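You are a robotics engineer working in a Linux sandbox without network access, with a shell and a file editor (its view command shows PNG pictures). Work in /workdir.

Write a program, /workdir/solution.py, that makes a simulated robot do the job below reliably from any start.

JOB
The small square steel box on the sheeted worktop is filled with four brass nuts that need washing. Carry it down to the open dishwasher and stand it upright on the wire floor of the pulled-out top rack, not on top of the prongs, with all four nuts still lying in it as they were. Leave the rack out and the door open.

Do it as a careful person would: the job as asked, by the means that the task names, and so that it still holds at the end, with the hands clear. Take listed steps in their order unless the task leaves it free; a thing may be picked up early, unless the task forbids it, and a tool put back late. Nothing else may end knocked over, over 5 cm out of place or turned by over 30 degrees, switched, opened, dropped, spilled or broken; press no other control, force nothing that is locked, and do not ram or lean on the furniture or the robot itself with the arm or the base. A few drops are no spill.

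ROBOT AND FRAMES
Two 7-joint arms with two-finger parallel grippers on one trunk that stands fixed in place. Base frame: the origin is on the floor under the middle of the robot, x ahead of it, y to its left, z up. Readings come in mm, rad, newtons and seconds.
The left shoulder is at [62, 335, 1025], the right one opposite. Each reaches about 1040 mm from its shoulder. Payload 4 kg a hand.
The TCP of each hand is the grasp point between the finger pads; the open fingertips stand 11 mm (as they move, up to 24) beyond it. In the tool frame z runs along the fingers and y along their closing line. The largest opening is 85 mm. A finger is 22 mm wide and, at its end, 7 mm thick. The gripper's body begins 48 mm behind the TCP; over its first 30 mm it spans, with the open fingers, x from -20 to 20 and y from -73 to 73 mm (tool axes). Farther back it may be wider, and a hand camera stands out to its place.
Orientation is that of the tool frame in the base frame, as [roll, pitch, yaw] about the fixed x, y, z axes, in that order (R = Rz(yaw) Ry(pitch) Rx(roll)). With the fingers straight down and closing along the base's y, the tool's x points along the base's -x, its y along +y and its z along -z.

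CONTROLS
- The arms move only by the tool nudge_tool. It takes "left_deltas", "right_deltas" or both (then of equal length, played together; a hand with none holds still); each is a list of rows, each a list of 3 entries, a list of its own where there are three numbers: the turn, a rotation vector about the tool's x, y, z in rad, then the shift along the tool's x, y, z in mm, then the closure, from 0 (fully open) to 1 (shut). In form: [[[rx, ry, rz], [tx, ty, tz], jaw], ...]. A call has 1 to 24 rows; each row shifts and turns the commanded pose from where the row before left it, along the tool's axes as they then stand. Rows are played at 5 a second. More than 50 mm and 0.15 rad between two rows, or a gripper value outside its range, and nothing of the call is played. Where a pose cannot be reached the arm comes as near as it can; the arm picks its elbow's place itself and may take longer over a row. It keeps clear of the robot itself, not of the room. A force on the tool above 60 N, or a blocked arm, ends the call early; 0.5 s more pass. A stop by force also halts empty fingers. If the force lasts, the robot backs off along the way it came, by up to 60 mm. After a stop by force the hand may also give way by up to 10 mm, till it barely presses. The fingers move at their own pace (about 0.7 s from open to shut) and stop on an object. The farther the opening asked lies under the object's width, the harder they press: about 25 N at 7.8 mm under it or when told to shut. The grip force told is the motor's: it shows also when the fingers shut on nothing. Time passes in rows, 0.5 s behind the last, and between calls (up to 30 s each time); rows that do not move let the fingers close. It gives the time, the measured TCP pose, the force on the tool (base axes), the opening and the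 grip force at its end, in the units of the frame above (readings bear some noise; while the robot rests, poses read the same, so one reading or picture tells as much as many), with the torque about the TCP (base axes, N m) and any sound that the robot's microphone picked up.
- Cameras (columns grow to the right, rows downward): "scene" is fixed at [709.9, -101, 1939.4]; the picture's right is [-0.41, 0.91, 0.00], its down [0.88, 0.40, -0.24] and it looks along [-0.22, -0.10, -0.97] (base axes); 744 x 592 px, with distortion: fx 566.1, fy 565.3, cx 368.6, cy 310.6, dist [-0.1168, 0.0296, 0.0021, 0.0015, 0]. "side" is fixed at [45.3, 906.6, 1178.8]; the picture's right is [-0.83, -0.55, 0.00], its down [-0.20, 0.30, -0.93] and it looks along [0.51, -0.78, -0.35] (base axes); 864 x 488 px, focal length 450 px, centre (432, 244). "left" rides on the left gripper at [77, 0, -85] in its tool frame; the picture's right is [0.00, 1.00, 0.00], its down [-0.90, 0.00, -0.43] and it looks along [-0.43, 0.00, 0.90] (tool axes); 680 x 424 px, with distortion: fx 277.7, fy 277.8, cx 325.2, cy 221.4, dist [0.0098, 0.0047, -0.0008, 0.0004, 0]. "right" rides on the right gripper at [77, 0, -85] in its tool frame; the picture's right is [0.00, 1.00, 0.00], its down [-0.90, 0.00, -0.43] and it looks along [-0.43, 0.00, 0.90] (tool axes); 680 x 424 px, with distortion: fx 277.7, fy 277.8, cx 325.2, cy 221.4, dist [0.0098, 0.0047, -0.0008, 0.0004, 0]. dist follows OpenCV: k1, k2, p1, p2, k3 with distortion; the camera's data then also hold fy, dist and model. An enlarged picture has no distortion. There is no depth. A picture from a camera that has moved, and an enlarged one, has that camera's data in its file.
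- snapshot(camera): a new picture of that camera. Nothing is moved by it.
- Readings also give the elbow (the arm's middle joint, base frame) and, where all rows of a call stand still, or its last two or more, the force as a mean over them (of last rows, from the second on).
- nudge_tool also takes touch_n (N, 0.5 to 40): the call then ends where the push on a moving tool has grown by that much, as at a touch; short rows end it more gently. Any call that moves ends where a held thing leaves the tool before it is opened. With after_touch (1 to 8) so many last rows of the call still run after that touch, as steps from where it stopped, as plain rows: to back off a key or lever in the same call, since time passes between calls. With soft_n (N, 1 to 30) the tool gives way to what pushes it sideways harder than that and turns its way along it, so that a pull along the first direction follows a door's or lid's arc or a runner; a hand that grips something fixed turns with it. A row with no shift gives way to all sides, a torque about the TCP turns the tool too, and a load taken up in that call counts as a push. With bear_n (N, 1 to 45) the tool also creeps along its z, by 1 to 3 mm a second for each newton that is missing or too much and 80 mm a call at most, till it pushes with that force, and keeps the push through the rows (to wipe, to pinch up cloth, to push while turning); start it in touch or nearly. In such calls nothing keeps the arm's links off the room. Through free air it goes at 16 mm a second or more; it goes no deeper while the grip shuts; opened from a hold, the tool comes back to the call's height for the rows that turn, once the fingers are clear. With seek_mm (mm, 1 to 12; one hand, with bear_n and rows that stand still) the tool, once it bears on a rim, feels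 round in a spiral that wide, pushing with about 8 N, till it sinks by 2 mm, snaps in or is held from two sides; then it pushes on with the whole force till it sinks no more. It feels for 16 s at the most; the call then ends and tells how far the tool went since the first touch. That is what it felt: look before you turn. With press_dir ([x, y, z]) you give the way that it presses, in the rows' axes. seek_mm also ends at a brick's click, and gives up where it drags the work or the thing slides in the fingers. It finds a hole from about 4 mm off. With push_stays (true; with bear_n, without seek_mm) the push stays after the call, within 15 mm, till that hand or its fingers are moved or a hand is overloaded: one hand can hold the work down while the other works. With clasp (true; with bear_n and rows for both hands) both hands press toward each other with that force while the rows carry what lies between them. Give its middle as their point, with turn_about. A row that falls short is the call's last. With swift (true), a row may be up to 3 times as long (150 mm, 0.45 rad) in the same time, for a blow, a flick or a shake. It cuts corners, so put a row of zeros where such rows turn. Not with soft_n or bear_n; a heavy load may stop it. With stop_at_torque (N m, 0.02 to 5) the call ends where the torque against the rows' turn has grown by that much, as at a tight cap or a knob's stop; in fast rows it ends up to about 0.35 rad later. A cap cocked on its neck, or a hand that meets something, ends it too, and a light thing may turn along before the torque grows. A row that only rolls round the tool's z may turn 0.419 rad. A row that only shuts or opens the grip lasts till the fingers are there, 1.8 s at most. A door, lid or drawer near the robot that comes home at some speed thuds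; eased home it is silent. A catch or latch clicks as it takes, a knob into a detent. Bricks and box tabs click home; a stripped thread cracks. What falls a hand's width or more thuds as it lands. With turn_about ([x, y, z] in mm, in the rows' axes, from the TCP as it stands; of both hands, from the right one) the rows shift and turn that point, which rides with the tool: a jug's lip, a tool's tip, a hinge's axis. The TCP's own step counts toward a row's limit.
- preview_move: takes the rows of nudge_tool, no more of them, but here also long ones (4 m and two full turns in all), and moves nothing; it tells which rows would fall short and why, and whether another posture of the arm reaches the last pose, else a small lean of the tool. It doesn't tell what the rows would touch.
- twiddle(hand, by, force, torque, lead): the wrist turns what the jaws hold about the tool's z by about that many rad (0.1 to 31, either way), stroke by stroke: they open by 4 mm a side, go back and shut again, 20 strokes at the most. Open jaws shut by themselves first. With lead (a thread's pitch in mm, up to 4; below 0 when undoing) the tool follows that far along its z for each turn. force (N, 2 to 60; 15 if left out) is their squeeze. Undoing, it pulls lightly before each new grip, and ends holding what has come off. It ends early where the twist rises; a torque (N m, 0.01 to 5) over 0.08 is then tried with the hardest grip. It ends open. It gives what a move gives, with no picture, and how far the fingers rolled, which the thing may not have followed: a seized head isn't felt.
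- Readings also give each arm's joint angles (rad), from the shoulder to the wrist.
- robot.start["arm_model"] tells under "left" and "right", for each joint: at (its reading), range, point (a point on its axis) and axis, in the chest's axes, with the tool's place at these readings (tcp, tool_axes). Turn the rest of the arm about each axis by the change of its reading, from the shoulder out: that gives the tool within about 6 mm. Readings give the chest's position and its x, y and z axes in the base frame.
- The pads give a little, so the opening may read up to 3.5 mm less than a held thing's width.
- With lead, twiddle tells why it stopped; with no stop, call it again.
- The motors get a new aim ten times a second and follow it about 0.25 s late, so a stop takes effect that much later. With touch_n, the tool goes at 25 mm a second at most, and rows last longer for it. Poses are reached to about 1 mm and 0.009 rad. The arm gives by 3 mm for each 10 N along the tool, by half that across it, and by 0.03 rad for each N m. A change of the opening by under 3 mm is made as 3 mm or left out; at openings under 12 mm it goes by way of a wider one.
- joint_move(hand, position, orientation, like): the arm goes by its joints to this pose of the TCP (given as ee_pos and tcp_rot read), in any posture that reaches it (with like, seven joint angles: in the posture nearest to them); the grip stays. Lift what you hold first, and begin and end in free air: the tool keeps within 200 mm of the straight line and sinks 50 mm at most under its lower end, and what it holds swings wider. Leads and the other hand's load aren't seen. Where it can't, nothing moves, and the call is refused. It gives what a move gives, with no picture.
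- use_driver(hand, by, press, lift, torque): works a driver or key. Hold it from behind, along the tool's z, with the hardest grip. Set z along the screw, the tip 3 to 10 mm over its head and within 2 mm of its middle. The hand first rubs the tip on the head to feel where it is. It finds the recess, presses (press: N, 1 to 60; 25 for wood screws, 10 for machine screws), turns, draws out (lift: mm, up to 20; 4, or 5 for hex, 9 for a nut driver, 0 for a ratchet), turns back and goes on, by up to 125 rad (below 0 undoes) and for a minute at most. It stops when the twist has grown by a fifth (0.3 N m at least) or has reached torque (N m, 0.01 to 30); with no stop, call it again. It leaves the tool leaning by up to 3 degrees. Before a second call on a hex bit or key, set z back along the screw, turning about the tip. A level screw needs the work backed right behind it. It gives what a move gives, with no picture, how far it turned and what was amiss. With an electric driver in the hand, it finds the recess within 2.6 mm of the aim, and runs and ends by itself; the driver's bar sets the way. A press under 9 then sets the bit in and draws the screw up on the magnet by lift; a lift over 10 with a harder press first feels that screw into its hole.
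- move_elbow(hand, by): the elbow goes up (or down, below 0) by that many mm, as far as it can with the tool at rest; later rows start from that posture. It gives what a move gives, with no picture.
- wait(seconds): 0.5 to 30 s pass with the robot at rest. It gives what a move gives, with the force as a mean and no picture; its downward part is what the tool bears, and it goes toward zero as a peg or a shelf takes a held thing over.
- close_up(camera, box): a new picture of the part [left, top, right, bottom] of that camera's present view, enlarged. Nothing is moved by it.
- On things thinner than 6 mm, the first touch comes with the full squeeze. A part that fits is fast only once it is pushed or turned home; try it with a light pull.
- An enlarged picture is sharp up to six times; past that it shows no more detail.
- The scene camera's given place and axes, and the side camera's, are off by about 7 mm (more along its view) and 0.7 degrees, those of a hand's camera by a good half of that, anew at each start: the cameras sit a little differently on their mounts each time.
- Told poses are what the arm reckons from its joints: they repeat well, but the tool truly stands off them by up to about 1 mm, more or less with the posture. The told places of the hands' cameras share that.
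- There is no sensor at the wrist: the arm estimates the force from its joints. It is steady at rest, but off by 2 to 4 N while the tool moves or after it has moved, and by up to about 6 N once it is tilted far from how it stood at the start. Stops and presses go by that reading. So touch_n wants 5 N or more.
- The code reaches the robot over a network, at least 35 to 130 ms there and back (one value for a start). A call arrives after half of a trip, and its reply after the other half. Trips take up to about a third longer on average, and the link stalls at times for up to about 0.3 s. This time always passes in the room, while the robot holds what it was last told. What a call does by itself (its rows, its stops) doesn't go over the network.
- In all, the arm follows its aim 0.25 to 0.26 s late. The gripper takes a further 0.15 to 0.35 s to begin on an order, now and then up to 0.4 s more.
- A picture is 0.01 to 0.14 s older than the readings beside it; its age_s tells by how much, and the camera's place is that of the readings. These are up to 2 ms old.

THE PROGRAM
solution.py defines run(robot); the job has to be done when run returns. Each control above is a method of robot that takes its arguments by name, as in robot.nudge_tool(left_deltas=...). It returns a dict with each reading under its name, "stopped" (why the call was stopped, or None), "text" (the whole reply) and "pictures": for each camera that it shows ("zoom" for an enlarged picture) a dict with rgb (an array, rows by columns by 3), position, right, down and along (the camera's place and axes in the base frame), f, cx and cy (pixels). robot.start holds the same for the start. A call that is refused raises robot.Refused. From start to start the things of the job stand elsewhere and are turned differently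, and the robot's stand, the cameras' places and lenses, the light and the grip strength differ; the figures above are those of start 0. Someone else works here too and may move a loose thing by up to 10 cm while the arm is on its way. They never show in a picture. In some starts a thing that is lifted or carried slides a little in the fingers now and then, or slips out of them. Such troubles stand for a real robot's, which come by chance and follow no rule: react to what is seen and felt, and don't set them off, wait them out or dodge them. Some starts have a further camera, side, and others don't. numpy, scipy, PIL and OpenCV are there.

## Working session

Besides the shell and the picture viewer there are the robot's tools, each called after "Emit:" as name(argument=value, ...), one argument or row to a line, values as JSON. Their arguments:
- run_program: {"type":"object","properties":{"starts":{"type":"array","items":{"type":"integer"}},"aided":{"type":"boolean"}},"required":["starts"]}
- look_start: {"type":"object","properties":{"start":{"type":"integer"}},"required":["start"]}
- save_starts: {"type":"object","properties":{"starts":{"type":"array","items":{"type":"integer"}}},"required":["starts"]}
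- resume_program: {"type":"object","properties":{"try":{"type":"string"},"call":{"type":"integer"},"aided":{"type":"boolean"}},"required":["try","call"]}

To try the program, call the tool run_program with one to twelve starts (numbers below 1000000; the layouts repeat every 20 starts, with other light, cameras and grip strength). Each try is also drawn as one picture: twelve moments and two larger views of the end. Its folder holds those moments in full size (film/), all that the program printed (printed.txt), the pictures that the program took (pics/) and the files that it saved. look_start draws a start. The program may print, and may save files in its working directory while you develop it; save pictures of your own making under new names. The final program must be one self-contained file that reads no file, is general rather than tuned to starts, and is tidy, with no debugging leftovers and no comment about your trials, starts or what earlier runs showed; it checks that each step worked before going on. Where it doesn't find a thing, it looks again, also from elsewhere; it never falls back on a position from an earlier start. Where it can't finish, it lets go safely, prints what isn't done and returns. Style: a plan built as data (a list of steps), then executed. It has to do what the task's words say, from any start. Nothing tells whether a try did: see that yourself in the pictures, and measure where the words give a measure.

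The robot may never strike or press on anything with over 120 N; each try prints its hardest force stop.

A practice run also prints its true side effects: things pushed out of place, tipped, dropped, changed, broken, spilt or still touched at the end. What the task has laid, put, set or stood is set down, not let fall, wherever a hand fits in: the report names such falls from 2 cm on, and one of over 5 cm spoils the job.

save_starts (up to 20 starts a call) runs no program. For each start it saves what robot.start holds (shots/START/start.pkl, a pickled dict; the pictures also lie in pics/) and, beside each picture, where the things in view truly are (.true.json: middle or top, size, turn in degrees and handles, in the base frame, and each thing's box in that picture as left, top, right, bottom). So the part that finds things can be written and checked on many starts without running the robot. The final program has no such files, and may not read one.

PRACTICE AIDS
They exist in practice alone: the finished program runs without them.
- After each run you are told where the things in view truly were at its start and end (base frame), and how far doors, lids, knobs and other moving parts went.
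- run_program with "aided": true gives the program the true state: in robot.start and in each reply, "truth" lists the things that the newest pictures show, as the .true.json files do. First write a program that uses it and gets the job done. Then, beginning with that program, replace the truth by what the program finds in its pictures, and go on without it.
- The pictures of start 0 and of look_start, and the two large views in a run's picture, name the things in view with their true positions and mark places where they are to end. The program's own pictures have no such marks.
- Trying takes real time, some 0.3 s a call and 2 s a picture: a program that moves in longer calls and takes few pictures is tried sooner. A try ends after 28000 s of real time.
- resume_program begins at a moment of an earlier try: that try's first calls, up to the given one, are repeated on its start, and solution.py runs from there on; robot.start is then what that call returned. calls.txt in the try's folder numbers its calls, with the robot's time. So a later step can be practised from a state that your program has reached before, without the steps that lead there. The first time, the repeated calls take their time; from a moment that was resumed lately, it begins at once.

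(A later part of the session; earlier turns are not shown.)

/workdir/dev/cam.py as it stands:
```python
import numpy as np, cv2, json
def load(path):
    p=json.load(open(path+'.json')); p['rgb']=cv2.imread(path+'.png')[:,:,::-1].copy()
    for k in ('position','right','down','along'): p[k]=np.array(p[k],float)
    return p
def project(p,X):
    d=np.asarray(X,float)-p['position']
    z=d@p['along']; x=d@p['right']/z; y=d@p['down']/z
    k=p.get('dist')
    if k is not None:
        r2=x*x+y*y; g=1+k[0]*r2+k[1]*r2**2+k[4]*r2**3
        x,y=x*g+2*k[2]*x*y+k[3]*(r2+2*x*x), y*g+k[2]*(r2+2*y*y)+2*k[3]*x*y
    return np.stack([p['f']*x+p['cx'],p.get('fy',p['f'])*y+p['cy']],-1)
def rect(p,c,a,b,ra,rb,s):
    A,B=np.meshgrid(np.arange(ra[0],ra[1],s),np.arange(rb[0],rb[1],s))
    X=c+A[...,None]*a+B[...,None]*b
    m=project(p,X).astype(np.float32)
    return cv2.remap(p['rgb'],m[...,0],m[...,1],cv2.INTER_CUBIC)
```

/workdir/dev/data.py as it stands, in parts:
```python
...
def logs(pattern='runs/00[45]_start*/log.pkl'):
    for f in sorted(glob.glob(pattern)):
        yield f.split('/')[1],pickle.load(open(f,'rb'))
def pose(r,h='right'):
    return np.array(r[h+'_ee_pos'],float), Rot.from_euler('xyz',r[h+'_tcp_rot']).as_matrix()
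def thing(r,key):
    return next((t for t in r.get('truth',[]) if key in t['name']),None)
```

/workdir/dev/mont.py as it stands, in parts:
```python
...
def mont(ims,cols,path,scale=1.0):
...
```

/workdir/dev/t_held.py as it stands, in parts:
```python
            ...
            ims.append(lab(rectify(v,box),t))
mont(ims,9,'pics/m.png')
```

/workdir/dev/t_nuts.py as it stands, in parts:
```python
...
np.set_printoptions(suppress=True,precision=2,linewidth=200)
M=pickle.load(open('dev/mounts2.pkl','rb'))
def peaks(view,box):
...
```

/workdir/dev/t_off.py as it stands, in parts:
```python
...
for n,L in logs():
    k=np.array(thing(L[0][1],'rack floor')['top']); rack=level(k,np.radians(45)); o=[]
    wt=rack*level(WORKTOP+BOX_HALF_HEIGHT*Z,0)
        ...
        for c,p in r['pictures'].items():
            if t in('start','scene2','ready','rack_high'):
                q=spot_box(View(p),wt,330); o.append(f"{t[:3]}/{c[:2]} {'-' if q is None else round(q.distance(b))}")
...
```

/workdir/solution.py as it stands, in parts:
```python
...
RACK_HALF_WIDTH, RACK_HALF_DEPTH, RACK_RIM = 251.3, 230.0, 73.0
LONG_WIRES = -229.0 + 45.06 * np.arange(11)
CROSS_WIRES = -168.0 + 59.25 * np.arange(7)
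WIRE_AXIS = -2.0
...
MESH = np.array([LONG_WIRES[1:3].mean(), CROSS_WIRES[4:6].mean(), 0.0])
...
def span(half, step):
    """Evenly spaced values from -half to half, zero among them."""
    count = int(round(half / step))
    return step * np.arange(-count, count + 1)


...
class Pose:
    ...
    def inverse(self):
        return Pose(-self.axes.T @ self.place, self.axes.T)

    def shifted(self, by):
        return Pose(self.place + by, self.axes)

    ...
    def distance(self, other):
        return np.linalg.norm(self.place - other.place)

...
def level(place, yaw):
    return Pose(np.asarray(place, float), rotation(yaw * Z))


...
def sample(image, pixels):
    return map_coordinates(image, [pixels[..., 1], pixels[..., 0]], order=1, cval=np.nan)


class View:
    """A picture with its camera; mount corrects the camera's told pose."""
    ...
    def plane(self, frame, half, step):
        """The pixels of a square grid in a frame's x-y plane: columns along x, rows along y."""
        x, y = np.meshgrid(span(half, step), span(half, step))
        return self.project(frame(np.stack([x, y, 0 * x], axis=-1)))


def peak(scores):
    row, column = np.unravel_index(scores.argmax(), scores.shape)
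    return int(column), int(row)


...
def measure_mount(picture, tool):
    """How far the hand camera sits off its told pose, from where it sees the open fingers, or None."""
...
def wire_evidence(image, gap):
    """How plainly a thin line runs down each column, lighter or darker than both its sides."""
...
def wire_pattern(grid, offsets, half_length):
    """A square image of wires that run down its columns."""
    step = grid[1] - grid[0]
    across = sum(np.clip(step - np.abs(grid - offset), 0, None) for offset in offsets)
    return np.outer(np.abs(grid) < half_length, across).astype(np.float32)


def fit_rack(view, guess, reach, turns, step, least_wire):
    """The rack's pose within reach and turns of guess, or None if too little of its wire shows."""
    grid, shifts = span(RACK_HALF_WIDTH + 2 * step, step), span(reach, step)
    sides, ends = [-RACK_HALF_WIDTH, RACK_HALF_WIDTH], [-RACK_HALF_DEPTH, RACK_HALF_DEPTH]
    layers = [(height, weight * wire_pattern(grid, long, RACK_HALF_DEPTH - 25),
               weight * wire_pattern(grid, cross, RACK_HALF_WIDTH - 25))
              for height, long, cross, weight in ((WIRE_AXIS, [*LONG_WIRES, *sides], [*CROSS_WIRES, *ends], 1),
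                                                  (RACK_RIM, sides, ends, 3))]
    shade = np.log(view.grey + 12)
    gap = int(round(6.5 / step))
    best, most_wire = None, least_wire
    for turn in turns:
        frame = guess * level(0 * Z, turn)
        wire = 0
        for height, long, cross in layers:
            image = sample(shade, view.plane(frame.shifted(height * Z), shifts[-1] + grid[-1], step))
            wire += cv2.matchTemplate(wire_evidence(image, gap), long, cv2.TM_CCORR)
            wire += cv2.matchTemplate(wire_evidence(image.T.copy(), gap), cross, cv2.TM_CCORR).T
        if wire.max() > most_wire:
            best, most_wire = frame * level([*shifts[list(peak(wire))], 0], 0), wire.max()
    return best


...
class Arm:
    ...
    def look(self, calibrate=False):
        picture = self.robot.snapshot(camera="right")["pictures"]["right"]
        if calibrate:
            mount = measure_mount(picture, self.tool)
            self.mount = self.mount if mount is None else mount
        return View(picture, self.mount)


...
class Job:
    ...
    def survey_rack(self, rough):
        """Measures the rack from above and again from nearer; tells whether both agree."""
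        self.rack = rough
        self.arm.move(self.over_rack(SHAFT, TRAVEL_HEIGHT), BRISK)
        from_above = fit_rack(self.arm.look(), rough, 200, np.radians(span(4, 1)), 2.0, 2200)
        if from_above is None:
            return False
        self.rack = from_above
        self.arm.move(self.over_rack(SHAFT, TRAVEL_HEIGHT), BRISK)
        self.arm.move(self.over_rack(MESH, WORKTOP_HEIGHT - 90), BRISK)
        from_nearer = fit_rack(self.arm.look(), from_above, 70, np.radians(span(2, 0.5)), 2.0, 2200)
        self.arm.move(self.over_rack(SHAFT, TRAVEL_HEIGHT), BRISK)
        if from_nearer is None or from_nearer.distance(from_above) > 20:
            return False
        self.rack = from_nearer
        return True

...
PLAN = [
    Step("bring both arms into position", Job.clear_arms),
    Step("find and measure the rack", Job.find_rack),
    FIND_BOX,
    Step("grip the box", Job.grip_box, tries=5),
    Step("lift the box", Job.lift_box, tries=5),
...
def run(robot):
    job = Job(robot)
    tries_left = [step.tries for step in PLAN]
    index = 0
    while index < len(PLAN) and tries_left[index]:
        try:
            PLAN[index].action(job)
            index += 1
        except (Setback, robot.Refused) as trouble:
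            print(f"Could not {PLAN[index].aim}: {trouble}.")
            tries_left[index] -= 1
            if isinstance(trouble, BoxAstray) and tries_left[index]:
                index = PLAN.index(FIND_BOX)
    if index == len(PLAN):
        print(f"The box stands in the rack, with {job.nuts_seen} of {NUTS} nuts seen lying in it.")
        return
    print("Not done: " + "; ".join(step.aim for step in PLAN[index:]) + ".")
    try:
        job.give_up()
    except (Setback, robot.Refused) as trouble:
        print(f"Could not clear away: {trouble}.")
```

```bash
cd /workdir && cat runs/006_start10/calls.txt | head -30; ls runs/006_start10/pics | head -30; cat > dev/t_r10.py <<'E'
import sys,glob; sys.path.insert(0,'dev'); sys.path.insert(0,'.')
from solution import *; from cam import load; from mont import *
np.set_printoptions(suppress=True,precision=1,linewidth=200)
T=level([520,236,485],np.radians(45))
fs=sorted(glob.glob('runs/006_start10/pics/*_right.png'))[1:7]
mont([lab(load(f[:-4])['rgb'],f[-14:]) for f in fs],3,'pics/m.png',0.8)
for f in fs:
    v=View(load(f[:-4]))
    for reach,turns in ((200,span(4,1)),(70,span(2,.5))):
        q=fit_rack(v,T,reach,np.radians(turns),2.0,0)
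        print(f[-14:],v.camera.place,reach,(T.inverse()*q).place,np.degrees(q.yaw), fit_rack(v,T,reach,np.radians(turns),2.0,2200) is not None)
E
python dev/t_r10.py
```

```text
1 3.3 s joint_move
2 17.6 s joint_move
3 18.6 s nudge_tool
4 29.7 s nudge_tool
5 29.8 s snapshot
6 32.1 s nudge_tool
7 34.3 s nudge_tool
8 34.4 s snapshot
9 37.5 s nudge_tool
10 37.7 s snapshot
11 45.0 s nudge_tool
12 45.2 s snapshot
13 47.5 s nudge_tool
14 49.9 s nudge_tool
15 50.0 s snapshot
16 52.9 s nudge_tool
17 53.0 s snapshot
18 61.6 s nudge_tool
19 61.7 s snapshot
20 64.1 s nudge_tool
21 66.3 s nudge_tool
22 66.4 s snapshot
23 69.3 s nudge_tool
24 69.4 s snapshot
25 77.2 s nudge_tool
26 77.3 s snapshot
27 79.2 s nudge_tool
28 81.4 s nudge_tool
29 81.6 s snapshot
30 84.3 s nudge_tool
000_left.json
000_left.png
000_right.json
000_right.png
000_scene.json
000_scene.png
000_side.json
000_side.png
007_right.json
007_right.png
010_right.json
010_right.png
013_right.json
013_right.png
016_right.json
016_right.png
019_right.json
019_right.png
022_scene.json
022_scene.png
025_right.json
025_right.png
028_right.json
028_right.png
031_side.json
031_side.png
034_right.json
034_right.png
037_right.json
037_right.png
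/007_right.png [ 368.3   85.8 1121.5] 200 [-6. -2.  0.] 45.00000000000001 True
/007_right.png [ 368.3   85.8 1121.5] 70 [-6.  -2.1  0. ] 45.50000000000001 True
/010_right.png [386.9 130.5 904.9] 200 [-2. -2.  0.] 45.00000000000001 False
/010_right.png [386.9 130.5 904.9] 70 [-2. -2.  0.] 45.00000000000001 False
/013_right.png [ 358.    84.3 1121.6] 200 [-6.  0.  0.] 45.00000000000001 True
/013_right.png [ 358.    84.3 1121.6] 70 [-6.  -0.1  0. ] 45.50000000000001 True
/016_right.png [ 360.9   83.4 1120.5] 200 [-6.  0.  0.] 45.00000000000001 True
/016_right.png [ 360.9   83.4 1120.5] 70 [-6.  -0.1  0. ] 45.50000000000001 True
/019_right.png [385.2 131.8 905.6] 200 [-2. -2.  0.] 45.00000000000001 False
/019_right.png [385.2 131.8 905.6] 70 [40.  -1.7  0. ] 45.50000000000001 False
/025_right.png [ 353.4  104.5 1120.6] 200 [-6.  -2.1  0. ] 46.00000000000001 True
/025_right.png [ 353.4  104.5 1120.6] 70 [-6.  -2.1  0. ] 45.50000000000001 True
```

View /workdir/pics/m.png

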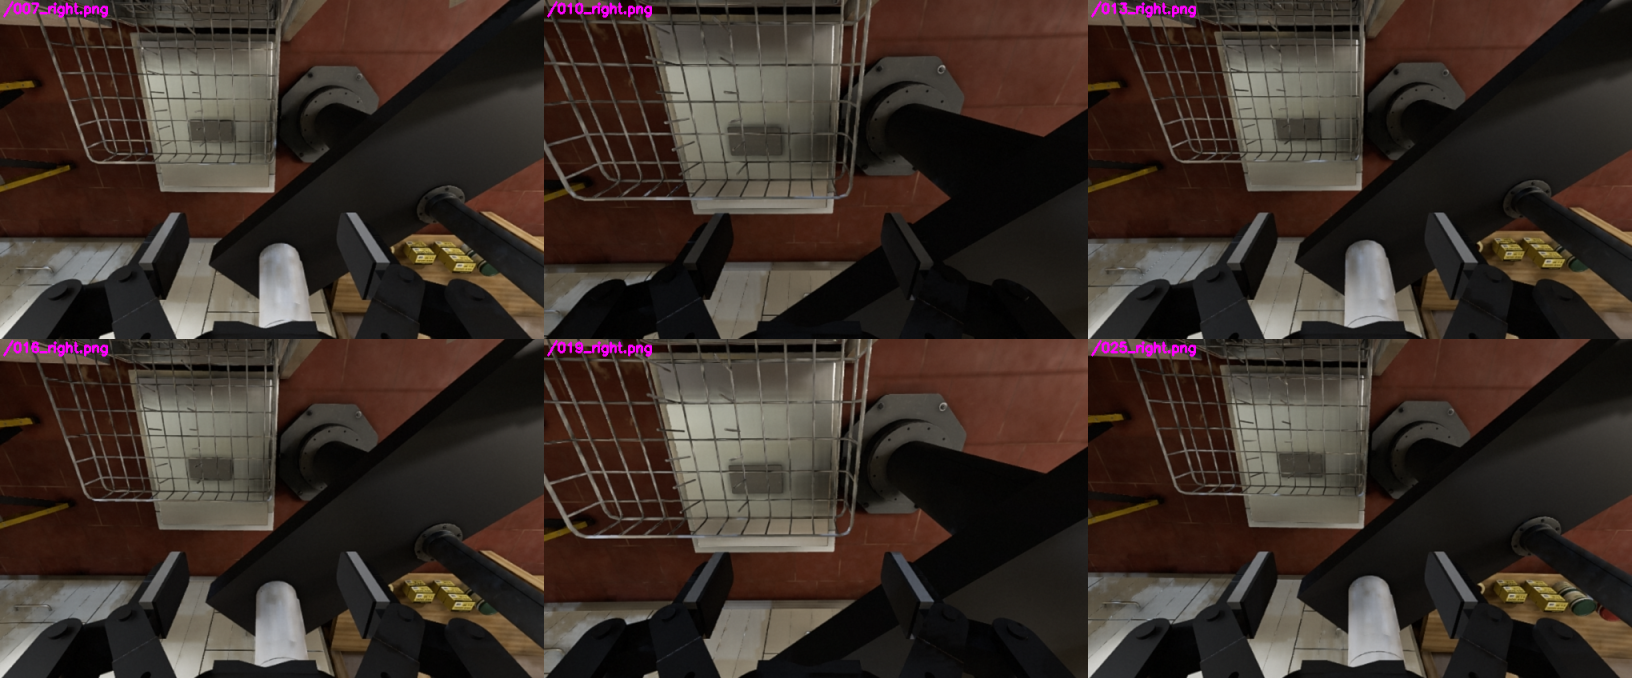

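```bash
cd /workdir && cat > dev/t_rack3.py <<'E'
import sys,time,json; sys.path.insert(0,'dev'); sys.path.insert(0,'.')
from solution import *; from data import *
from scipy.ndimage import maximum_filter
np.set_printoptions(suppress=True,precision=1,linewidth=200)
cv2.setNumThreads(1)
M=pickle.load(open('dev/mounts2.pkl','rb'))
def fit(view, guess, reach, turns, rises, step):
    grid, shifts = span(RACK_HALF_WIDTH + 2 * step, step), span(reach, step)
    sides, ends = [-RACK_HALF_WIDTH, RACK_HALF_WIDTH], [-RACK_HALF_DEPTH, RACK_HALF_DEPTH]
    layers = [(height, weight * wire_pattern(grid, long, RACK_HALF_DEPTH - 25), weight * wire_pattern(grid, cross, RACK_HALF_WIDTH - 25))
              for height, long, cross, weight in ((WIRE_AXIS, [*LONG_WIRES, *sides], [*CROSS_WIRES, *ends], 1),(RACK_RIM, sides, ends, 3))]
    shade = np.log(view.grey + 12); gap = int(round(6.5 / step)); best=(None,-1); allw=None
    for turn,rise in itertools.product(turns,rises):
        frame = guess * level(rise * Z, turn); wire = 0
        for height, long, cross in layers:
            image = sample(shade, view.plane(frame.shifted(height * Z), shifts[-1] + grid[-1], step))
            wire += cv2.matchTemplate(wire_evidence(image, gap), long, cv2.TM_CCORR)
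            wire += cv2.matchTemplate(wire_evidence(image.T.copy(), gap), cross, cv2.TM_CCORR).T
        allw=wire if allw is None else np.maximum(allw,wire)
        if wire.max() > best[1]: best= frame * level([*shifts[list(peak(wire))], 0], 0), wire.max()
    pk=np.sort(allw[allw==maximum_filter(allw,15)])[::-1]
    return *best,pk[1]/pk[0]
rng=np.random.default_rng(int(sys.argv[1]))
for i,(n,L) in enumerate(logs()):
    if i%2!=int(sys.argv[1]): continue
    k=np.array(thing(L[0][1],'rack floor')['top']); T=level(k,np.radians(45))
    for t,r in L:
        if 'right' in r['pictures'] and t in('rack_high','rack1'):
            m=measure_mount(r['pictures']['right'],Pose(*pose(r)))
            o=f'{n} {t:9s} cal '+('None' if m is None else f'{np.linalg.norm((m-M[n])[:3]):.1f}')
            for extra in (None,np.r_[rng.normal(0,4,2),rng.choice([-13,13]),rng.normal(0,0.006,3)]):
                g=level(k+np.r_[rng.uniform(-20,20,2),0],np.radians(45+rng.uniform(-1,1)))
                q,sc,sec=fit(View(r['pictures']['right'],np.zeros(6) if extra is None else M[n]+extra),g,75,np.radians(span(2,1)),span(15,5),2.0); e=T.inverse()*q
                o+=f' | err {e(MESH)-MESH} score {sc:.0f} second {sec:.2f}'
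            print(o)
E
(OMP_NUM_THREADS=1 python dev/t_rack3.py 0 > /tmp/a.txt & OMP_NUM_THREADS=1 python dev/t_rack3.py 1 > /tmp/b.txt; wait); cat /tmp/a.txt /tmp/b.txt
```

```text
004_start0 rack_high cal None | err [-2.6 -0.8  5. ] score 3831 second 0.85 | err [ 3.2 -5.4 10. ] score 3744 second 0.83
004_start0 rack1     cal 1.0 | err [-2.2 -0.4  5. ] score 3254 second 0.87 | err [11.5 -4.  15. ] score 3321 second 0.85
004_start19 rack_high cal None | err [-3.8  0.7  5. ] score 3869 second 0.83 | err [  5.9  12.5 -10. ] score 3792 second 0.88
004_start19 rack1     cal 0.4 | err [-3.4  0.4  5. ] score 3545 second 0.82 | err [-3.3 -7.9 10. ] score 3647 second 0.83
005_start21 rack_high cal None | err [-1.1 -0.2 -5. ] score 4231 second 0.70 | err [-6.2 -3.1 15. ] score 4201 second 0.87
005_start21 rack1     cal 1.2 | err [-0.2  1.9 -5. ] score 3639 second 0.80 | err [ 6.3 -8.2 10. ] score 3641 second 0.80
005_start24 rack_high cal None | err [  0.8 -11.    0. ] score 4231 second 0.81 | err [ 10.9  -0.8 -15. ] score 3986 second 0.80
005_start24 rack1     cal 0.6 | err [ 1.8 -8.2  0. ] score 3803 second 0.81 | err [  4.1   3.8 -10. ] score 3574 second 0.83
005_start26 rack_high cal None | err [ 6.5 -6.   5. ] score 3414 second 0.84 | err [  5.2 -16.8  10. ] score 3621 second 0.83
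005_start26 rack1     cal 1.1 | err [ 4.8 -8.5  5. ] score 3171 second 0.85 | err [ -1.7 -13.5  10. ] score 3375 second 0.83
005_start28 rack_high cal None | err [-0.   4.1  0. ] score 4397 second 0.79 | err [  0.7   6.6 -15. ] score 4302 second 0.74
005_start28 rack1     cal 0.8 | err [0.4 3.8 0. ] score 3718 second 0.81 | err [ 3.5 -6.8 15. ] score 3734 second 0.83
004_start10 rack_high cal None | err [-3.5 -0.1 -5. ] score 4032 second 0.84 | err [-6.3  0.3 10. ] score 4157 second 0.78
004_start10 rack1     cal 1.1 | err [-2.1 -1.  -5. ] score 3458 second 0.80 | err [ 0.9 -5.2 10. ] score 3825 second 0.79
004_start3 rack_high cal None | err [ 1.3 -7.5  5. ] score 3642 second 0.84 | err [ -3.  -18.4  10. ] score 3662 second 0.85
004_start3 rack1     cal 1.3 | err [-0.3 -6.6  5. ] score 3449 second 0.86 | err [  2.8   6.3 -10. ] score 3248 second 0.92
005_start22 rack_high cal None | err [ 1.3 -7.8 -5. ] score 3875 second 0.81 | err [-5.5 -9.3 10. ] score 3806 second 0.84
005_start22 rack1     cal 0.6 | err [ 0.4 -3.4 -5. ] score 3362 second 0.83 | err [ -1.6 -10.9  10. ] score 3487 second 0.83
005_start25 rack_high cal None | err [ 5.7 -5.2  0. ] score 4424 second 0.84 | err [ 7.2 -4.3 15. ] score 4070 second 0.87
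005_start25 rack1     cal 0.2 | err [ 6.2 -4.   0. ] score 3711 second 0.81 | err [-0.8 -1.6 15. ] score 3450 second 0.85
005_start27 rack_high cal None | err [ 4.5 -1.1  0. ] score 3644 second 0.91 | err [ 6.  -0.4 -5. ] score 3589 second 0.88
005_start27 rack1     cal 0.3 | err [ 3.6 -2.   0. ] score 3365 second 0.85 | err [ 2.  -0.8 15. ] score 3099 second 0.92
005_start29 rack_high cal None | err [-1.5  5.6 -5. ] score 4011 second 0.87 | err [ 2.4 -6.9 10. ] score 4264 second 0.81
005_start29 rack1     cal 0.8 | err [-0.1  7.8 -5. ] score 3543 second 0.82 | err [ 6.4 -0.1 15. ] score 3468 second 0.84
```

```bash
cd /workdir && python - <<'E'
s=open('solution.py').read()
s=s.replace('''def fit_rack(view, guess, reach, turns, step, least_wire):
    """The rack's pose within reach and turns of guess, or None if too little of its wire shows."""
''','''def fit_rack(view, guess, reach, turns, step, least_wire, rises=(0.0,)):
    """The rack's pose within reach and turns of guess, or None if too little of its wire shows.

    Trying several rises allows for a camera that is higher or lower than it is told to be.
    """
''')
s=s.replace("""    for turn in turns:
        frame = guess * level(0 * Z, turn)
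""","""    for turn, rise in itertools.product(turns, rises):
        frame = guess * level(0 * Z, turn)
""")
s=s.replace("view.plane(frame.shifted(height * Z), shifts[-1]","view.plane(frame.shifted((height + rise) * Z), shifts[-1]")
s=s.replace("fit_rack(self.arm.look(), rough, 200, np.radians(span(4, 1)), 2.0, 2200)","fit_rack(self.arm.look(), rough, 200, np.radians(span(3, 1)), 2.0, 1800, span(12, 6))")
s=s.replace("fit_rack(self.arm.look(), from_above, 70, np.radians(span(2, 0.5)), 2.0, 2200)","fit_rack(self.arm.look(calibrate=True), from_above, 70, np.radians(span(1, 0.5)), 2.0, 1800, span(12, 4))")
s=s.replace("from_nearer.distance(from_above) > 20","from_nearer.distance(from_above) > 25")
s=s.replace('''print(f"Could not {PLAN[index].aim}: {trouble}.")''','''print(f"Setback in the step to {PLAN[index].aim}: {trouble}.")''')
open('solution.py','w').write(s)
E
python -c "import solution"
```

```text
(no output)
```

Emit:
run_program(
  starts=[10,40,41,42,43,44,45,46,47,48,49,50],
)

```text
start 10: the program ran to its end; ended at 81 s after 34 calls; force stops 0; side effects: none; picture: runs/007_start10/film.png
truly, at the start (base frame, mm): steel back box middle [513.0, -201.0, 929.0], turned -45.0 degrees; top dishwasher rack floor top [520.0, 236.0, 485.0], turned -135.0 degrees; brass cap nut middle [493.0, -201.0, 923.0], turned -45.0 degrees; brass cap nut middle [513.0, -182.0, 923.0], turned -45.0 degrees; brass cap nut middle [513.0, -221.0, 923.0], turned -45.0 degrees; brass cap nut middle [533.0, -201.0, 923.0], turned -45.0 degrees; paint tin handle middle [757.0, -70.0, 1081.0], turned to -0.0 degrees (shut -100.0, open 100.0); paint tin middle [757.0, -70.0, 984.0], turned -37.0 degrees
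truly, at the end (base frame, mm): steel back box middle [336.0, 192.0, 502.0], turned 45.0 degrees; top dishwasher rack floor top [520.0, 236.0, 485.0], turned -135.0 degrees
truly, parts that move: paint tin handle turns from -100 (shut) to 100 (open) degrees: -0 at the start, -0 to -0 on the way, -0 at the end; top dishwasher rack slides from 0 (shut) to 410 (open) mm: 410 at the start, 410 to 410 on the way, 410 at the end; dehumidifier power switch turns from -12 (shut) to 12 (open) degrees: -12 at the start, -12 to -12 on the way, -12 at the end; dishwasher door turns from 0 (shut) to 88 (open) degrees: 88 at the start, 88 to 88 on the way, 88 at the end
The box stands in the rack, with 4 of 4 nuts seen lying in it.

start 40: the program ran to its end; ended at 71 s after 34 calls; force stops 0; side effects: none; picture: runs/007_start40/film.png
truly, at the start (base frame, mm): steel back box middle [668.0, -286.0, 929.0], turned -45.0 degrees; top dishwasher rack floor top [626.0, 201.0, 485.0], turned -135.0 degrees; dehumidifier fan dial middle [410.0, -651.0, 811.0], turned to 0.0 degrees (shut 0.0, open 90.0); dehumidifier power switch middle [474.0, -573.0, 803.0], turned to -12.0 degrees (shut -12.0, open 12.0)
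truly, at the end (base frame, mm): steel back box middle [440.0, 158.0, 502.0], turned 44.0 degrees; top dishwasher rack floor top [627.0, 201.0, 485.0], turned -135.0 degrees
truly, parts that move: dehumidifier fan dial turns from 0 (shut) to 90 (open) degrees: 0 at the start, 0 to 0 on the way, 0 at the end; dehumidifier power switch turns from -12 (shut) to 12 (open) degrees: -12 at the start, -12 to -12 on the way, -12 at the end; top dishwasher rack slides from 0 (shut) to 410 (open) mm: 410 at the start, 410 to 410 on the way, 410 at the end; paint tin handle turns from -100 (shut) to 100 (open) degrees: -0 at the start, -0 to -0 on the way, -0 at the end; dishwasher door turns from 0 (shut) to 88 (open) degrees: 88 at the start, 88 to 88 on the way, 88 at the end
The box stands in the rack, with 4 of 4 nuts seen lying in it.

start 41: the program ran to its end; ended at 71 s after 34 calls; force stops 0; side effects: none; picture: runs/007_start41/film.png
truly, at the start (base frame, mm): steel back box middle [627.0, -245.0, 929.0], turned -45.0 degrees; top dishwasher rack floor top [591.0, 236.0, 485.0], turned -135.0 degrees; dehumidifier fan dial middle [375.0, -615.0, 811.0], turned to 0.0 degrees (shut 0.0, open 90.0); dehumidifier power switch middle [439.0, -538.0, 803.0], turned to -12.0 degrees (shut -12.0, open 12.0)
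truly, at the end (base frame, mm): steel back box middle [407.0, 190.0, 502.0], turned 45.0 degrees; top dishwasher rack floor top [591.0, 236.0, 485.0], turned -135.0 degrees
truly, parts that move: dehumidifier fan dial turns from 0 (shut) to 90 (open) degrees: 0 at the start, 0 to 0 on the way, 0 at the end; dehumidifier power switch turns from -12 (shut) to 12 (open) degrees: -12 at the start, -12 to -12 on the way, -12 at the end; top dishwasher rack slides from 0 (shut) to 410 (open) mm: 410 at the start, 410 to 410 on the way, 410 at the end; paint tin handle turns from -100 (shut) to 100 (open) degrees: -0 at the start, -0 to -0 on the way, -0 at the end; dishwasher door turns from 0 (shut) to 88 (open) degrees: 88 at the start, 88 to 88 on the way, 88 at the end
The box stands in the rack, with 4 of 4 nuts seen lying in it.

start 42: the program ran to its end; ended at 70 s after 34 calls; force stops 0; side effects: none; picture: runs/007_start42/film.png
truly, at the start (base frame, mm): steel back box middle [587.0, -276.0, 929.0], turned -45.0 degrees; top dishwasher rack floor top [591.0, 166.0, 485.0], turned -135.0 degrees; dehumidifier fan dial middle [375.0, -686.0, 811.0], turned to 0.0 degrees (shut 0.0, open 90.0); dehumidifier power switch middle [439.0, -608.0, 803.0], turned to -12.0 degrees (shut -12.0, open 12.0)
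truly, at the end (base frame, mm): steel back box middle [407.0, 121.0, 502.0], turned 45.0 degrees; top dishwasher rack floor top [591.0, 166.0, 485.0], turned -135.0 degrees
truly, parts that move: dehumidifier fan dial turns from 0 (shut) to 90 (open) degrees: 0 at the start, 0 to 0 on the way, 0 at the end; dehumidifier power switch turns from -12 (shut) to 12 (open) degrees: -12 at the start, -12 to -12 on the way, -12 at the end; top dishwasher rack slides from 0 (shut) to 410 (open) mm: 410 at the start, 410 to 410 on the way, 410 at the end; paint tin handle turns from -100 (shut) to 100 (open) degrees: -0 at the start, -0 to -0 on the way, -0 at the end; dishwasher door turns from 0 (shut) to 88 (open) degrees: 88 at the start, 88 to 88 on the way, 88 at the end
The box stands in the rack, with 4 of 4 nuts seen lying in it.

start 43: the program ran to its end; ended at 74 s after 34 calls; force stops 0; side effects: none; picture: runs/007_start43/film.png
truly, at the start (base frame, mm): steel back box middle [665.0, -212.0, 929.0], turned -45.0 degrees; top dishwasher rack floor top [626.0, 272.0, 485.0], turned -135.0 degrees; dehumidifier fan dial middle [410.0, -580.0, 811.0], turned to 0.0 degrees (shut 0.0, open 90.0); dehumidifier power switch middle [474.0, -502.0, 803.0], turned to -12.0 degrees (shut -12.0, open 12.0)
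truly, at the end (base frame, mm): steel back box middle [444.0, 227.0, 502.0], turned 45.0 degrees; top dishwasher rack floor top [626.0, 272.0, 485.0], turned -135.0 degrees
truly, parts that move: dehumidifier fan dial turns from 0 (shut) to 90 (open) degrees: 0 at the start, 0 to 0 on the way, 0 at the end; dehumidifier power switch turns from -12 (shut) to 12 (open) degrees: -12 at the start, -12 to -12 on the way, -12 at the end; top dishwasher rack slides from 0 (shut) to 410 (open) mm: 410 at the start, 410 to 410 on the way, 410 at the end; paint tin handle turns from -100 (shut) to 100 (open) degrees: -0 at the start, -0 to -0 on the way, -0 at the end; dishwasher door turns from 0 (shut) to 88 (open) degrees: 88 at the start, 88 to 88 on the way, 88 at the end
The box stands in the rack, with 4 of 4 nuts seen lying in it.

start 44: the program ran to its end; ended at 69 s after 34 calls; force stops 0; side effects: none; picture: runs/007_start44/film.png
truly, at the start (base frame, mm): steel back box middle [620.0, -237.0, 929.0], turned -45.0 degrees; top dishwasher rack floor top [591.0, 236.0, 485.0], turned -135.0 degrees; dehumidifier fan dial middle [375.0, -615.0, 811.0], turned to 0.0 degrees (shut 0.0, open 90.0); dehumidifier power switch middle [439.0, -538.0, 803.0], turned to -12.0 degrees (shut -12.0, open 12.0)
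truly, at the end (base frame, mm): steel back box middle [408.0, 190.0, 502.0], turned 46.0 degrees; top dishwasher rack floor top [591.0, 236.0, 485.0], turned -135.0 degrees
truly, parts that move: dehumidifier fan dial turns from 0 (shut) to 90 (open) degrees: 0 at the start, 0 to 0 on the way, 0 at the end; dehumidifier power switch turns from -12 (shut) to 12 (open) degrees: -12 at the start, -12 to -12 on the way, -12 at the end; top dishwasher rack slides from 0 (shut) to 410 (open) mm: 410 at the start, 410 to 410 on the way, 410 at the end; paint tin handle turns from -100 (shut) to 100 (open) degrees: -0 at the start, -0 to -0 on the way, -0 at the end; dishwasher door turns from 0 (shut) to 88 (open) degrees: 88 at the start, 88 to 88 on the way, 88 at the end
The box stands in the rack, with 4 of 4 nuts seen lying in it.

start 45: the program ran to its end; ended at 78 s after 34 calls; force stops 0; side effects: none; picture: runs/007_start45/film.png
truly, at the start (base frame, mm): steel back box middle [594.0, -212.0, 929.0], turned -45.0 degrees; top dishwasher rack floor top [591.0, 236.0, 485.0], turned -135.0 degrees; brass cap nut middle [574.0, -212.0, 923.0], turned -45.0 degrees; brass cap nut middle [594.0, -192.0, 923.0], turned -45.0 degrees; brass cap nut middle [594.0, -232.0, 923.0], turned -45.0 degrees; brass cap nut middle [614.0, -212.0, 923.0], turned -45.0 degrees
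truly, at the end (base frame, mm): steel back box middle [408.0, 193.0, 502.0], turned 45.0 degrees; top dishwasher rack floor top [591.0, 236.0, 485.0], turned -135.0 degrees
truly, parts that move: top dishwasher rack slides from 0 (shut) to 410 (open) mm: 410 at the start, 410 to 410 on the way, 410 at the end; paint tin handle turns from -100 (shut) to 100 (open) degrees: -0 at the start, -0 to -0 on the way, -0 at the end; dehumidifier power switch turns from -12 (shut) to 12 (open) degrees: -12 at the start, -12 to -12 on the way, -12 at the end; dishwasher door turns from 0 (shut) to 88 (open) degrees: 88 at the start, 88 to 88 on the way, 88 at the end
The box stands in the rack, with 4 of 4 nuts seen lying in it.

start 46: the program ran to its end; ended at 112 s after 59 calls; force stops 0; side effects: none; picture: runs/007_start46/film.png
truly, at the start (base frame, mm): steel back box middle [595.0, -284.0, 929.0], turned -45.0 degrees; top dishwasher rack floor top [591.0, 166.0, 485.0], turned -135.0 degrees; brass cap nut middle [576.0, -284.0, 923.0], turned -45.0 degrees; brass cap nut middle [595.0, -264.0, 923.0], turned -45.0 degrees; brass cap nut middle [596.0, -304.0, 923.0], turned -45.0 degrees; brass cap nut middle [615.0, -284.0, 923.0], turned -45.0 degrees; paint tin handle middle [839.0, -153.0, 1081.0], turned to -0.0 degrees (shut -100.0, open 100.0)
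truly, at the end (base frame, mm): steel back box middle [408.0, 121.0, 502.0], turned 45.0 degrees; top dishwasher rack floor top [591.0, 166.0, 485.0], turned -135.0 degrees
truly, parts that move: paint tin handle turns from -100 (shut) to 100 (open) degrees: -0 at the start, -0 to -0 on the way, -0 at the end; top dishwasher rack slides from 0 (shut) to 410 (open) mm: 410 at the start, 410 to 410 on the way, 410 at the end; dehumidifier power switch turns from -12 (shut) to 12 (open) degrees: -12 at the start, -12 to -12 on the way, -12 at the end; dishwasher door turns from 0 (shut) to 88 (open) degrees: 88 at the start, 88 to 88 on the way, 88 at the end
Setback in the step to carry the box down over the rack: the box slipped out of the fingers.
Setback in the step to carry the box down over the rack: the box slipped out of the fingers.
The box stands in the rack, with 4 of 4 nuts seen lying in it.

start 47: the program ran to its end; ended at 79 s after 34 calls; force stops 0; side effects: none; picture: runs/007_start47/film.png
truly, at the start (base frame, mm): steel back box middle [636.0, -183.0, 929.0], turned -45.0 degrees; top dishwasher rack floor top [626.0, 272.0, 485.0], turned -135.0 degrees; brass cap nut middle [616.0, -183.0, 923.0], turned -45.0 degrees; brass cap nut middle [636.0, -163.0, 923.0], turned -45.0 degrees; brass cap nut middle [636.0, -203.0, 923.0], turned -45.0 degrees; brass cap nut middle [656.0, -183.0, 923.0], turned -45.0 degrees
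truly, at the end (base frame, mm): steel back box middle [444.0, 226.0, 502.0], turned 45.0 degrees; top dishwasher rack floor top [626.0, 272.0, 485.0], turned -135.0 degrees
truly, parts that move: top dishwasher rack slides from 0 (shut) to 410 (open) mm: 410 at the start, 410 to 410 on the way, 410 at the end; paint tin handle turns from -100 (shut) to 100 (open) degrees: -0 at the start, -0 to -0 on the way, -0 at the end; dehumidifier power switch turns from -12 (shut) to 12 (open) degrees: -12 at the start, -12 to -12 on the way, -12 at the end; dishwasher door turns from 0 (shut) to 88 (open) degrees: 88 at the start, 88 to 88 on the way, 88 at the end
The box stands in the rack, with 4 of 4 nuts seen lying in it.

start 48: the program ran to its end; ended at 114 s after 59 calls; force stops 0; side effects: none; picture: runs/007_start48/film.png
truly, at the start (base frame, mm): steel back box middle [573.0, -262.0, 929.0], turned -45.0 degrees; top dishwasher rack floor top [556.0, 201.0, 485.0], turned -135.0 degrees; brass cap nut middle [554.0, -262.0, 923.0], turned -45.0 degrees; brass cap nut middle [573.0, -243.0, 923.0], turned -45.0 degrees; brass cap nut middle [573.0, -282.0, 923.0], turned -45.0 degrees; brass cap nut middle [593.0, -262.0, 923.0], turned -45.0 degrees
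truly, at the end (base frame, mm): steel back box middle [373.0, 153.0, 502.0], turned 46.0 degrees; top dishwasher rack floor top [556.0, 201.0, 485.0], turned -135.0 degrees
truly, parts that move: top dishwasher rack slides from 0 (shut) to 410 (open) mm: 410 at the start, 410 to 410 on the way, 410 at the end; paint tin handle turns from -100 (shut) to 100 (open) degrees: -0 at the start, -0 to -0 on the way, -0 at the end; dehumidifier power switch turns from -12 (shut) to 12 (open) degrees: -12 at the start, -12 to -12 on the way, -12 at the end; dishwasher door turns from 0 (shut) to 88 (open) degrees: 88 at the start, 88 to 88 on the way, 88 at the end
Setback in the step to carry the box down over the rack: the box slipped out of the fingers.
Setback in the step to carry the box down over the rack: the box slipped out of the fingers.
The box stands in the rack, with 4 of 4 nuts seen lying in it.

start 49: the program ran to its end; ended at 70 s after 34 calls; force stops 0; side effects: none; picture: runs/007_start49/film.png
truly, at the start (base frame, mm): steel back box middle [658.0, -206.0, 929.0], turned -45.0 degrees; top dishwasher rack floor top [626.0, 272.0, 485.0], turned -135.0 degrees; dehumidifier fan dial middle [410.0, -580.0, 811.0], turned to 0.0 degrees (shut 0.0, open 90.0); dehumidifier power switch middle [474.0, -502.0, 803.0], turned to -12.0 degrees (shut -12.0, open 12.0)
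truly, at the end (base frame, mm): steel back box middle [442.0, 228.0, 502.0], turned 45.0 degrees; top dishwasher rack floor top [626.0, 272.0, 485.0], turned -135.0 degrees
truly, parts that move: dehumidifier fan dial turns from 0 (shut) to 90 (open) degrees: 0 at the start, 0 to 0 on the way, 0 at the end; dehumidifier power switch turns from -12 (shut) to 12 (open) degrees: -12 at the start, -12 to -12 on the way, -12 at the end; top dishwasher rack slides from 0 (shut) to 410 (open) mm: 410 at the start, 410 to 410 on the way, 410 at the end; paint tin handle turns from -100 (shut) to 100 (open) degrees: -0 at the start, -0 to -0 on the way, -0 at the end; dishwasher door turns from 0 (shut) to 88 (open) degrees: 88 at the start, 88 to 88 on the way, 88 at the end
The box stands in the rack, with 4 of 4 nuts seen lying in it.

start 50: the program ran to its end; ended at 77 s after 34 calls; force stops 0; side effects: none; picture: runs/007_start50/film.png
truly, at the start (base frame, mm): steel back box middle [513.0, -201.0, 929.0], turned -45.0 degrees; top dishwasher rack floor top [520.0, 236.0, 485.0], turned -135.0 degrees; brass cap nut middle [493.0, -201.0, 923.0], turned -45.0 degrees; brass cap nut middle [513.0, -182.0, 923.0], turned -45.0 degrees; brass cap nut middle [513.0, -221.0, 923.0], turned -45.0 degrees; brass cap nut middle [533.0, -201.0, 923.0], turned -45.0 degrees; paint tin handle middle [757.0, -70.0, 1081.0], turned to -0.0 degrees (shut -100.0, open 100.0)
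truly, at the end (base frame, mm): steel back box middle [337.0, 190.0, 502.0], turned 46.0 degrees; top dishwasher rack floor top [520.0, 236.0, 485.0], turned -135.0 degrees
truly, parts that move: paint tin handle turns from -100 (shut) to 100 (open) degrees: -0 at the start, -0 to -0 on the way, -0 at the end; top dishwasher rack slides from 0 (shut) to 410 (open) mm: 410 at the start, 410 to 410 on the way, 410 at the end; dehumidifier power switch turns from -12 (shut) to 12 (open) degrees: -12 at the start, -12 to -12 on the way, -12 at the end; dishwasher door turns from 0 (shut) to 88 (open) degrees: 88 at the start, 88 to 88 on the way, 88 at the end
The box stands in the rack, with 4 of 4 nuts seen lying in it.
```

View /workdir/runs/007_start46/film.png

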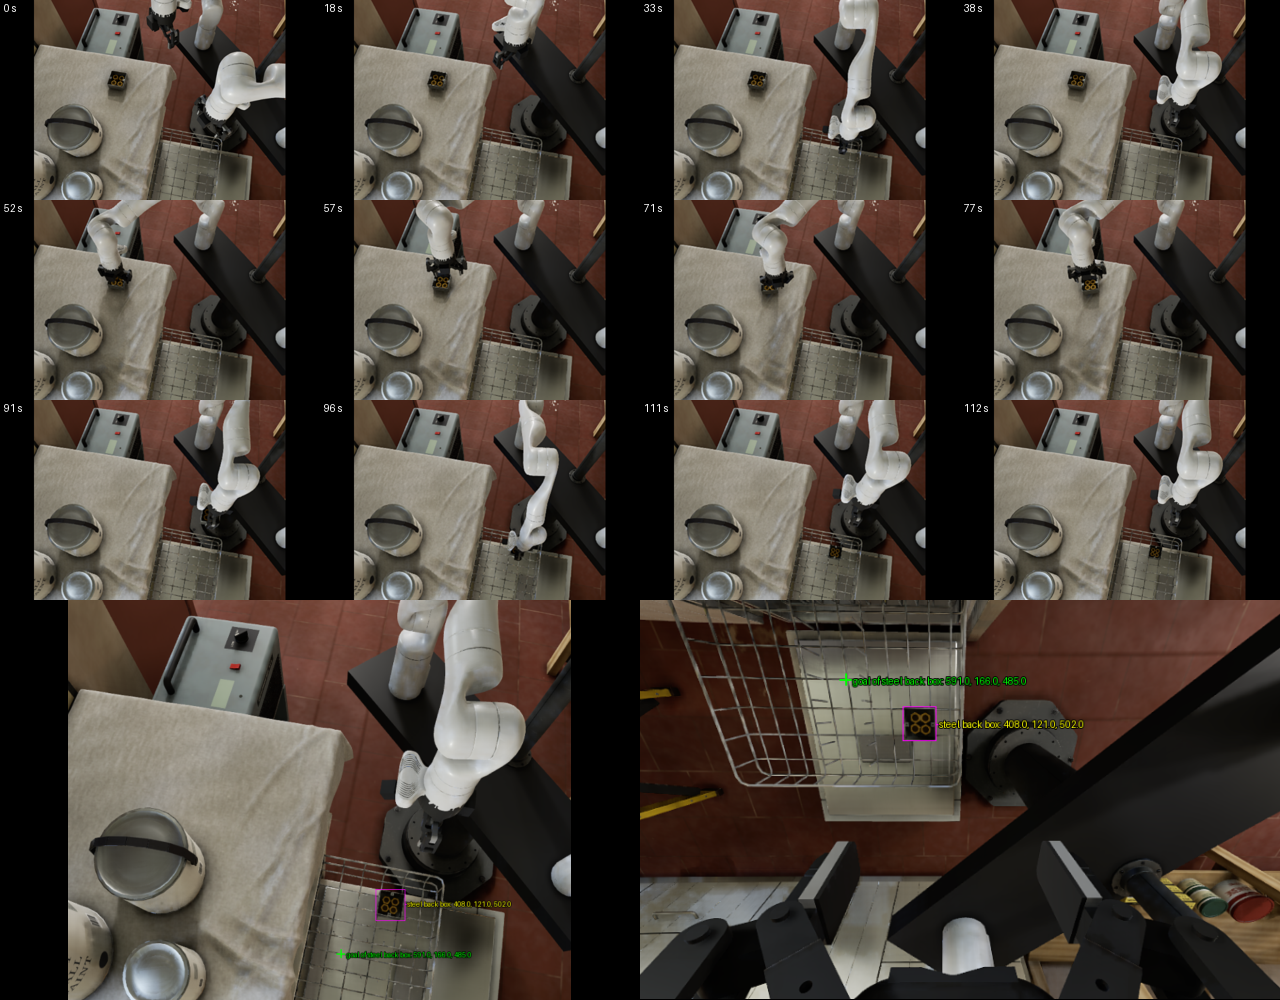

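```bash
cd /workdir && cat > dev/ends.py <<'E'
import sys,glob; sys.path.insert(0,'dev')
from cam import load; from mont import *
ims=[]
for d in sorted(g for a in sys.argv[1:] for g in glob.glob(f'runs/{a}')):
    f=sorted(glob.glob(d+'/pics/*_right.png'))[-1]
    ims.append(lab(cv2.resize(load(f[:-4])['rgb'][90:290,210:450],None,fx=1.3,fy=1.3,interpolation=cv2.INTER_CUBIC),d[5:]))
mont(ims,6,'pics/m.png')
E
cat > dev/seq.py <<'E'
import sys,glob; sys.path.insert(0,'dev')
from cam import load; from mont import *
ims=[]
for d in sys.argv[1:]:
    for f in sorted(glob.glob(f'runs/{d}/pics/*_right.png'))[3:]:
        ims.append(lab(load(f[:-4])['rgb'],d[4:]+' '+f[-13:-10]))
mont(ims,5,'pics/s.png',0.56)
E
mv dev/seq.py dev/strip.py; python dev/ends.py '007_*'; python dev/strip.py 007_start46 007_start48
```

```text
(no output)
```

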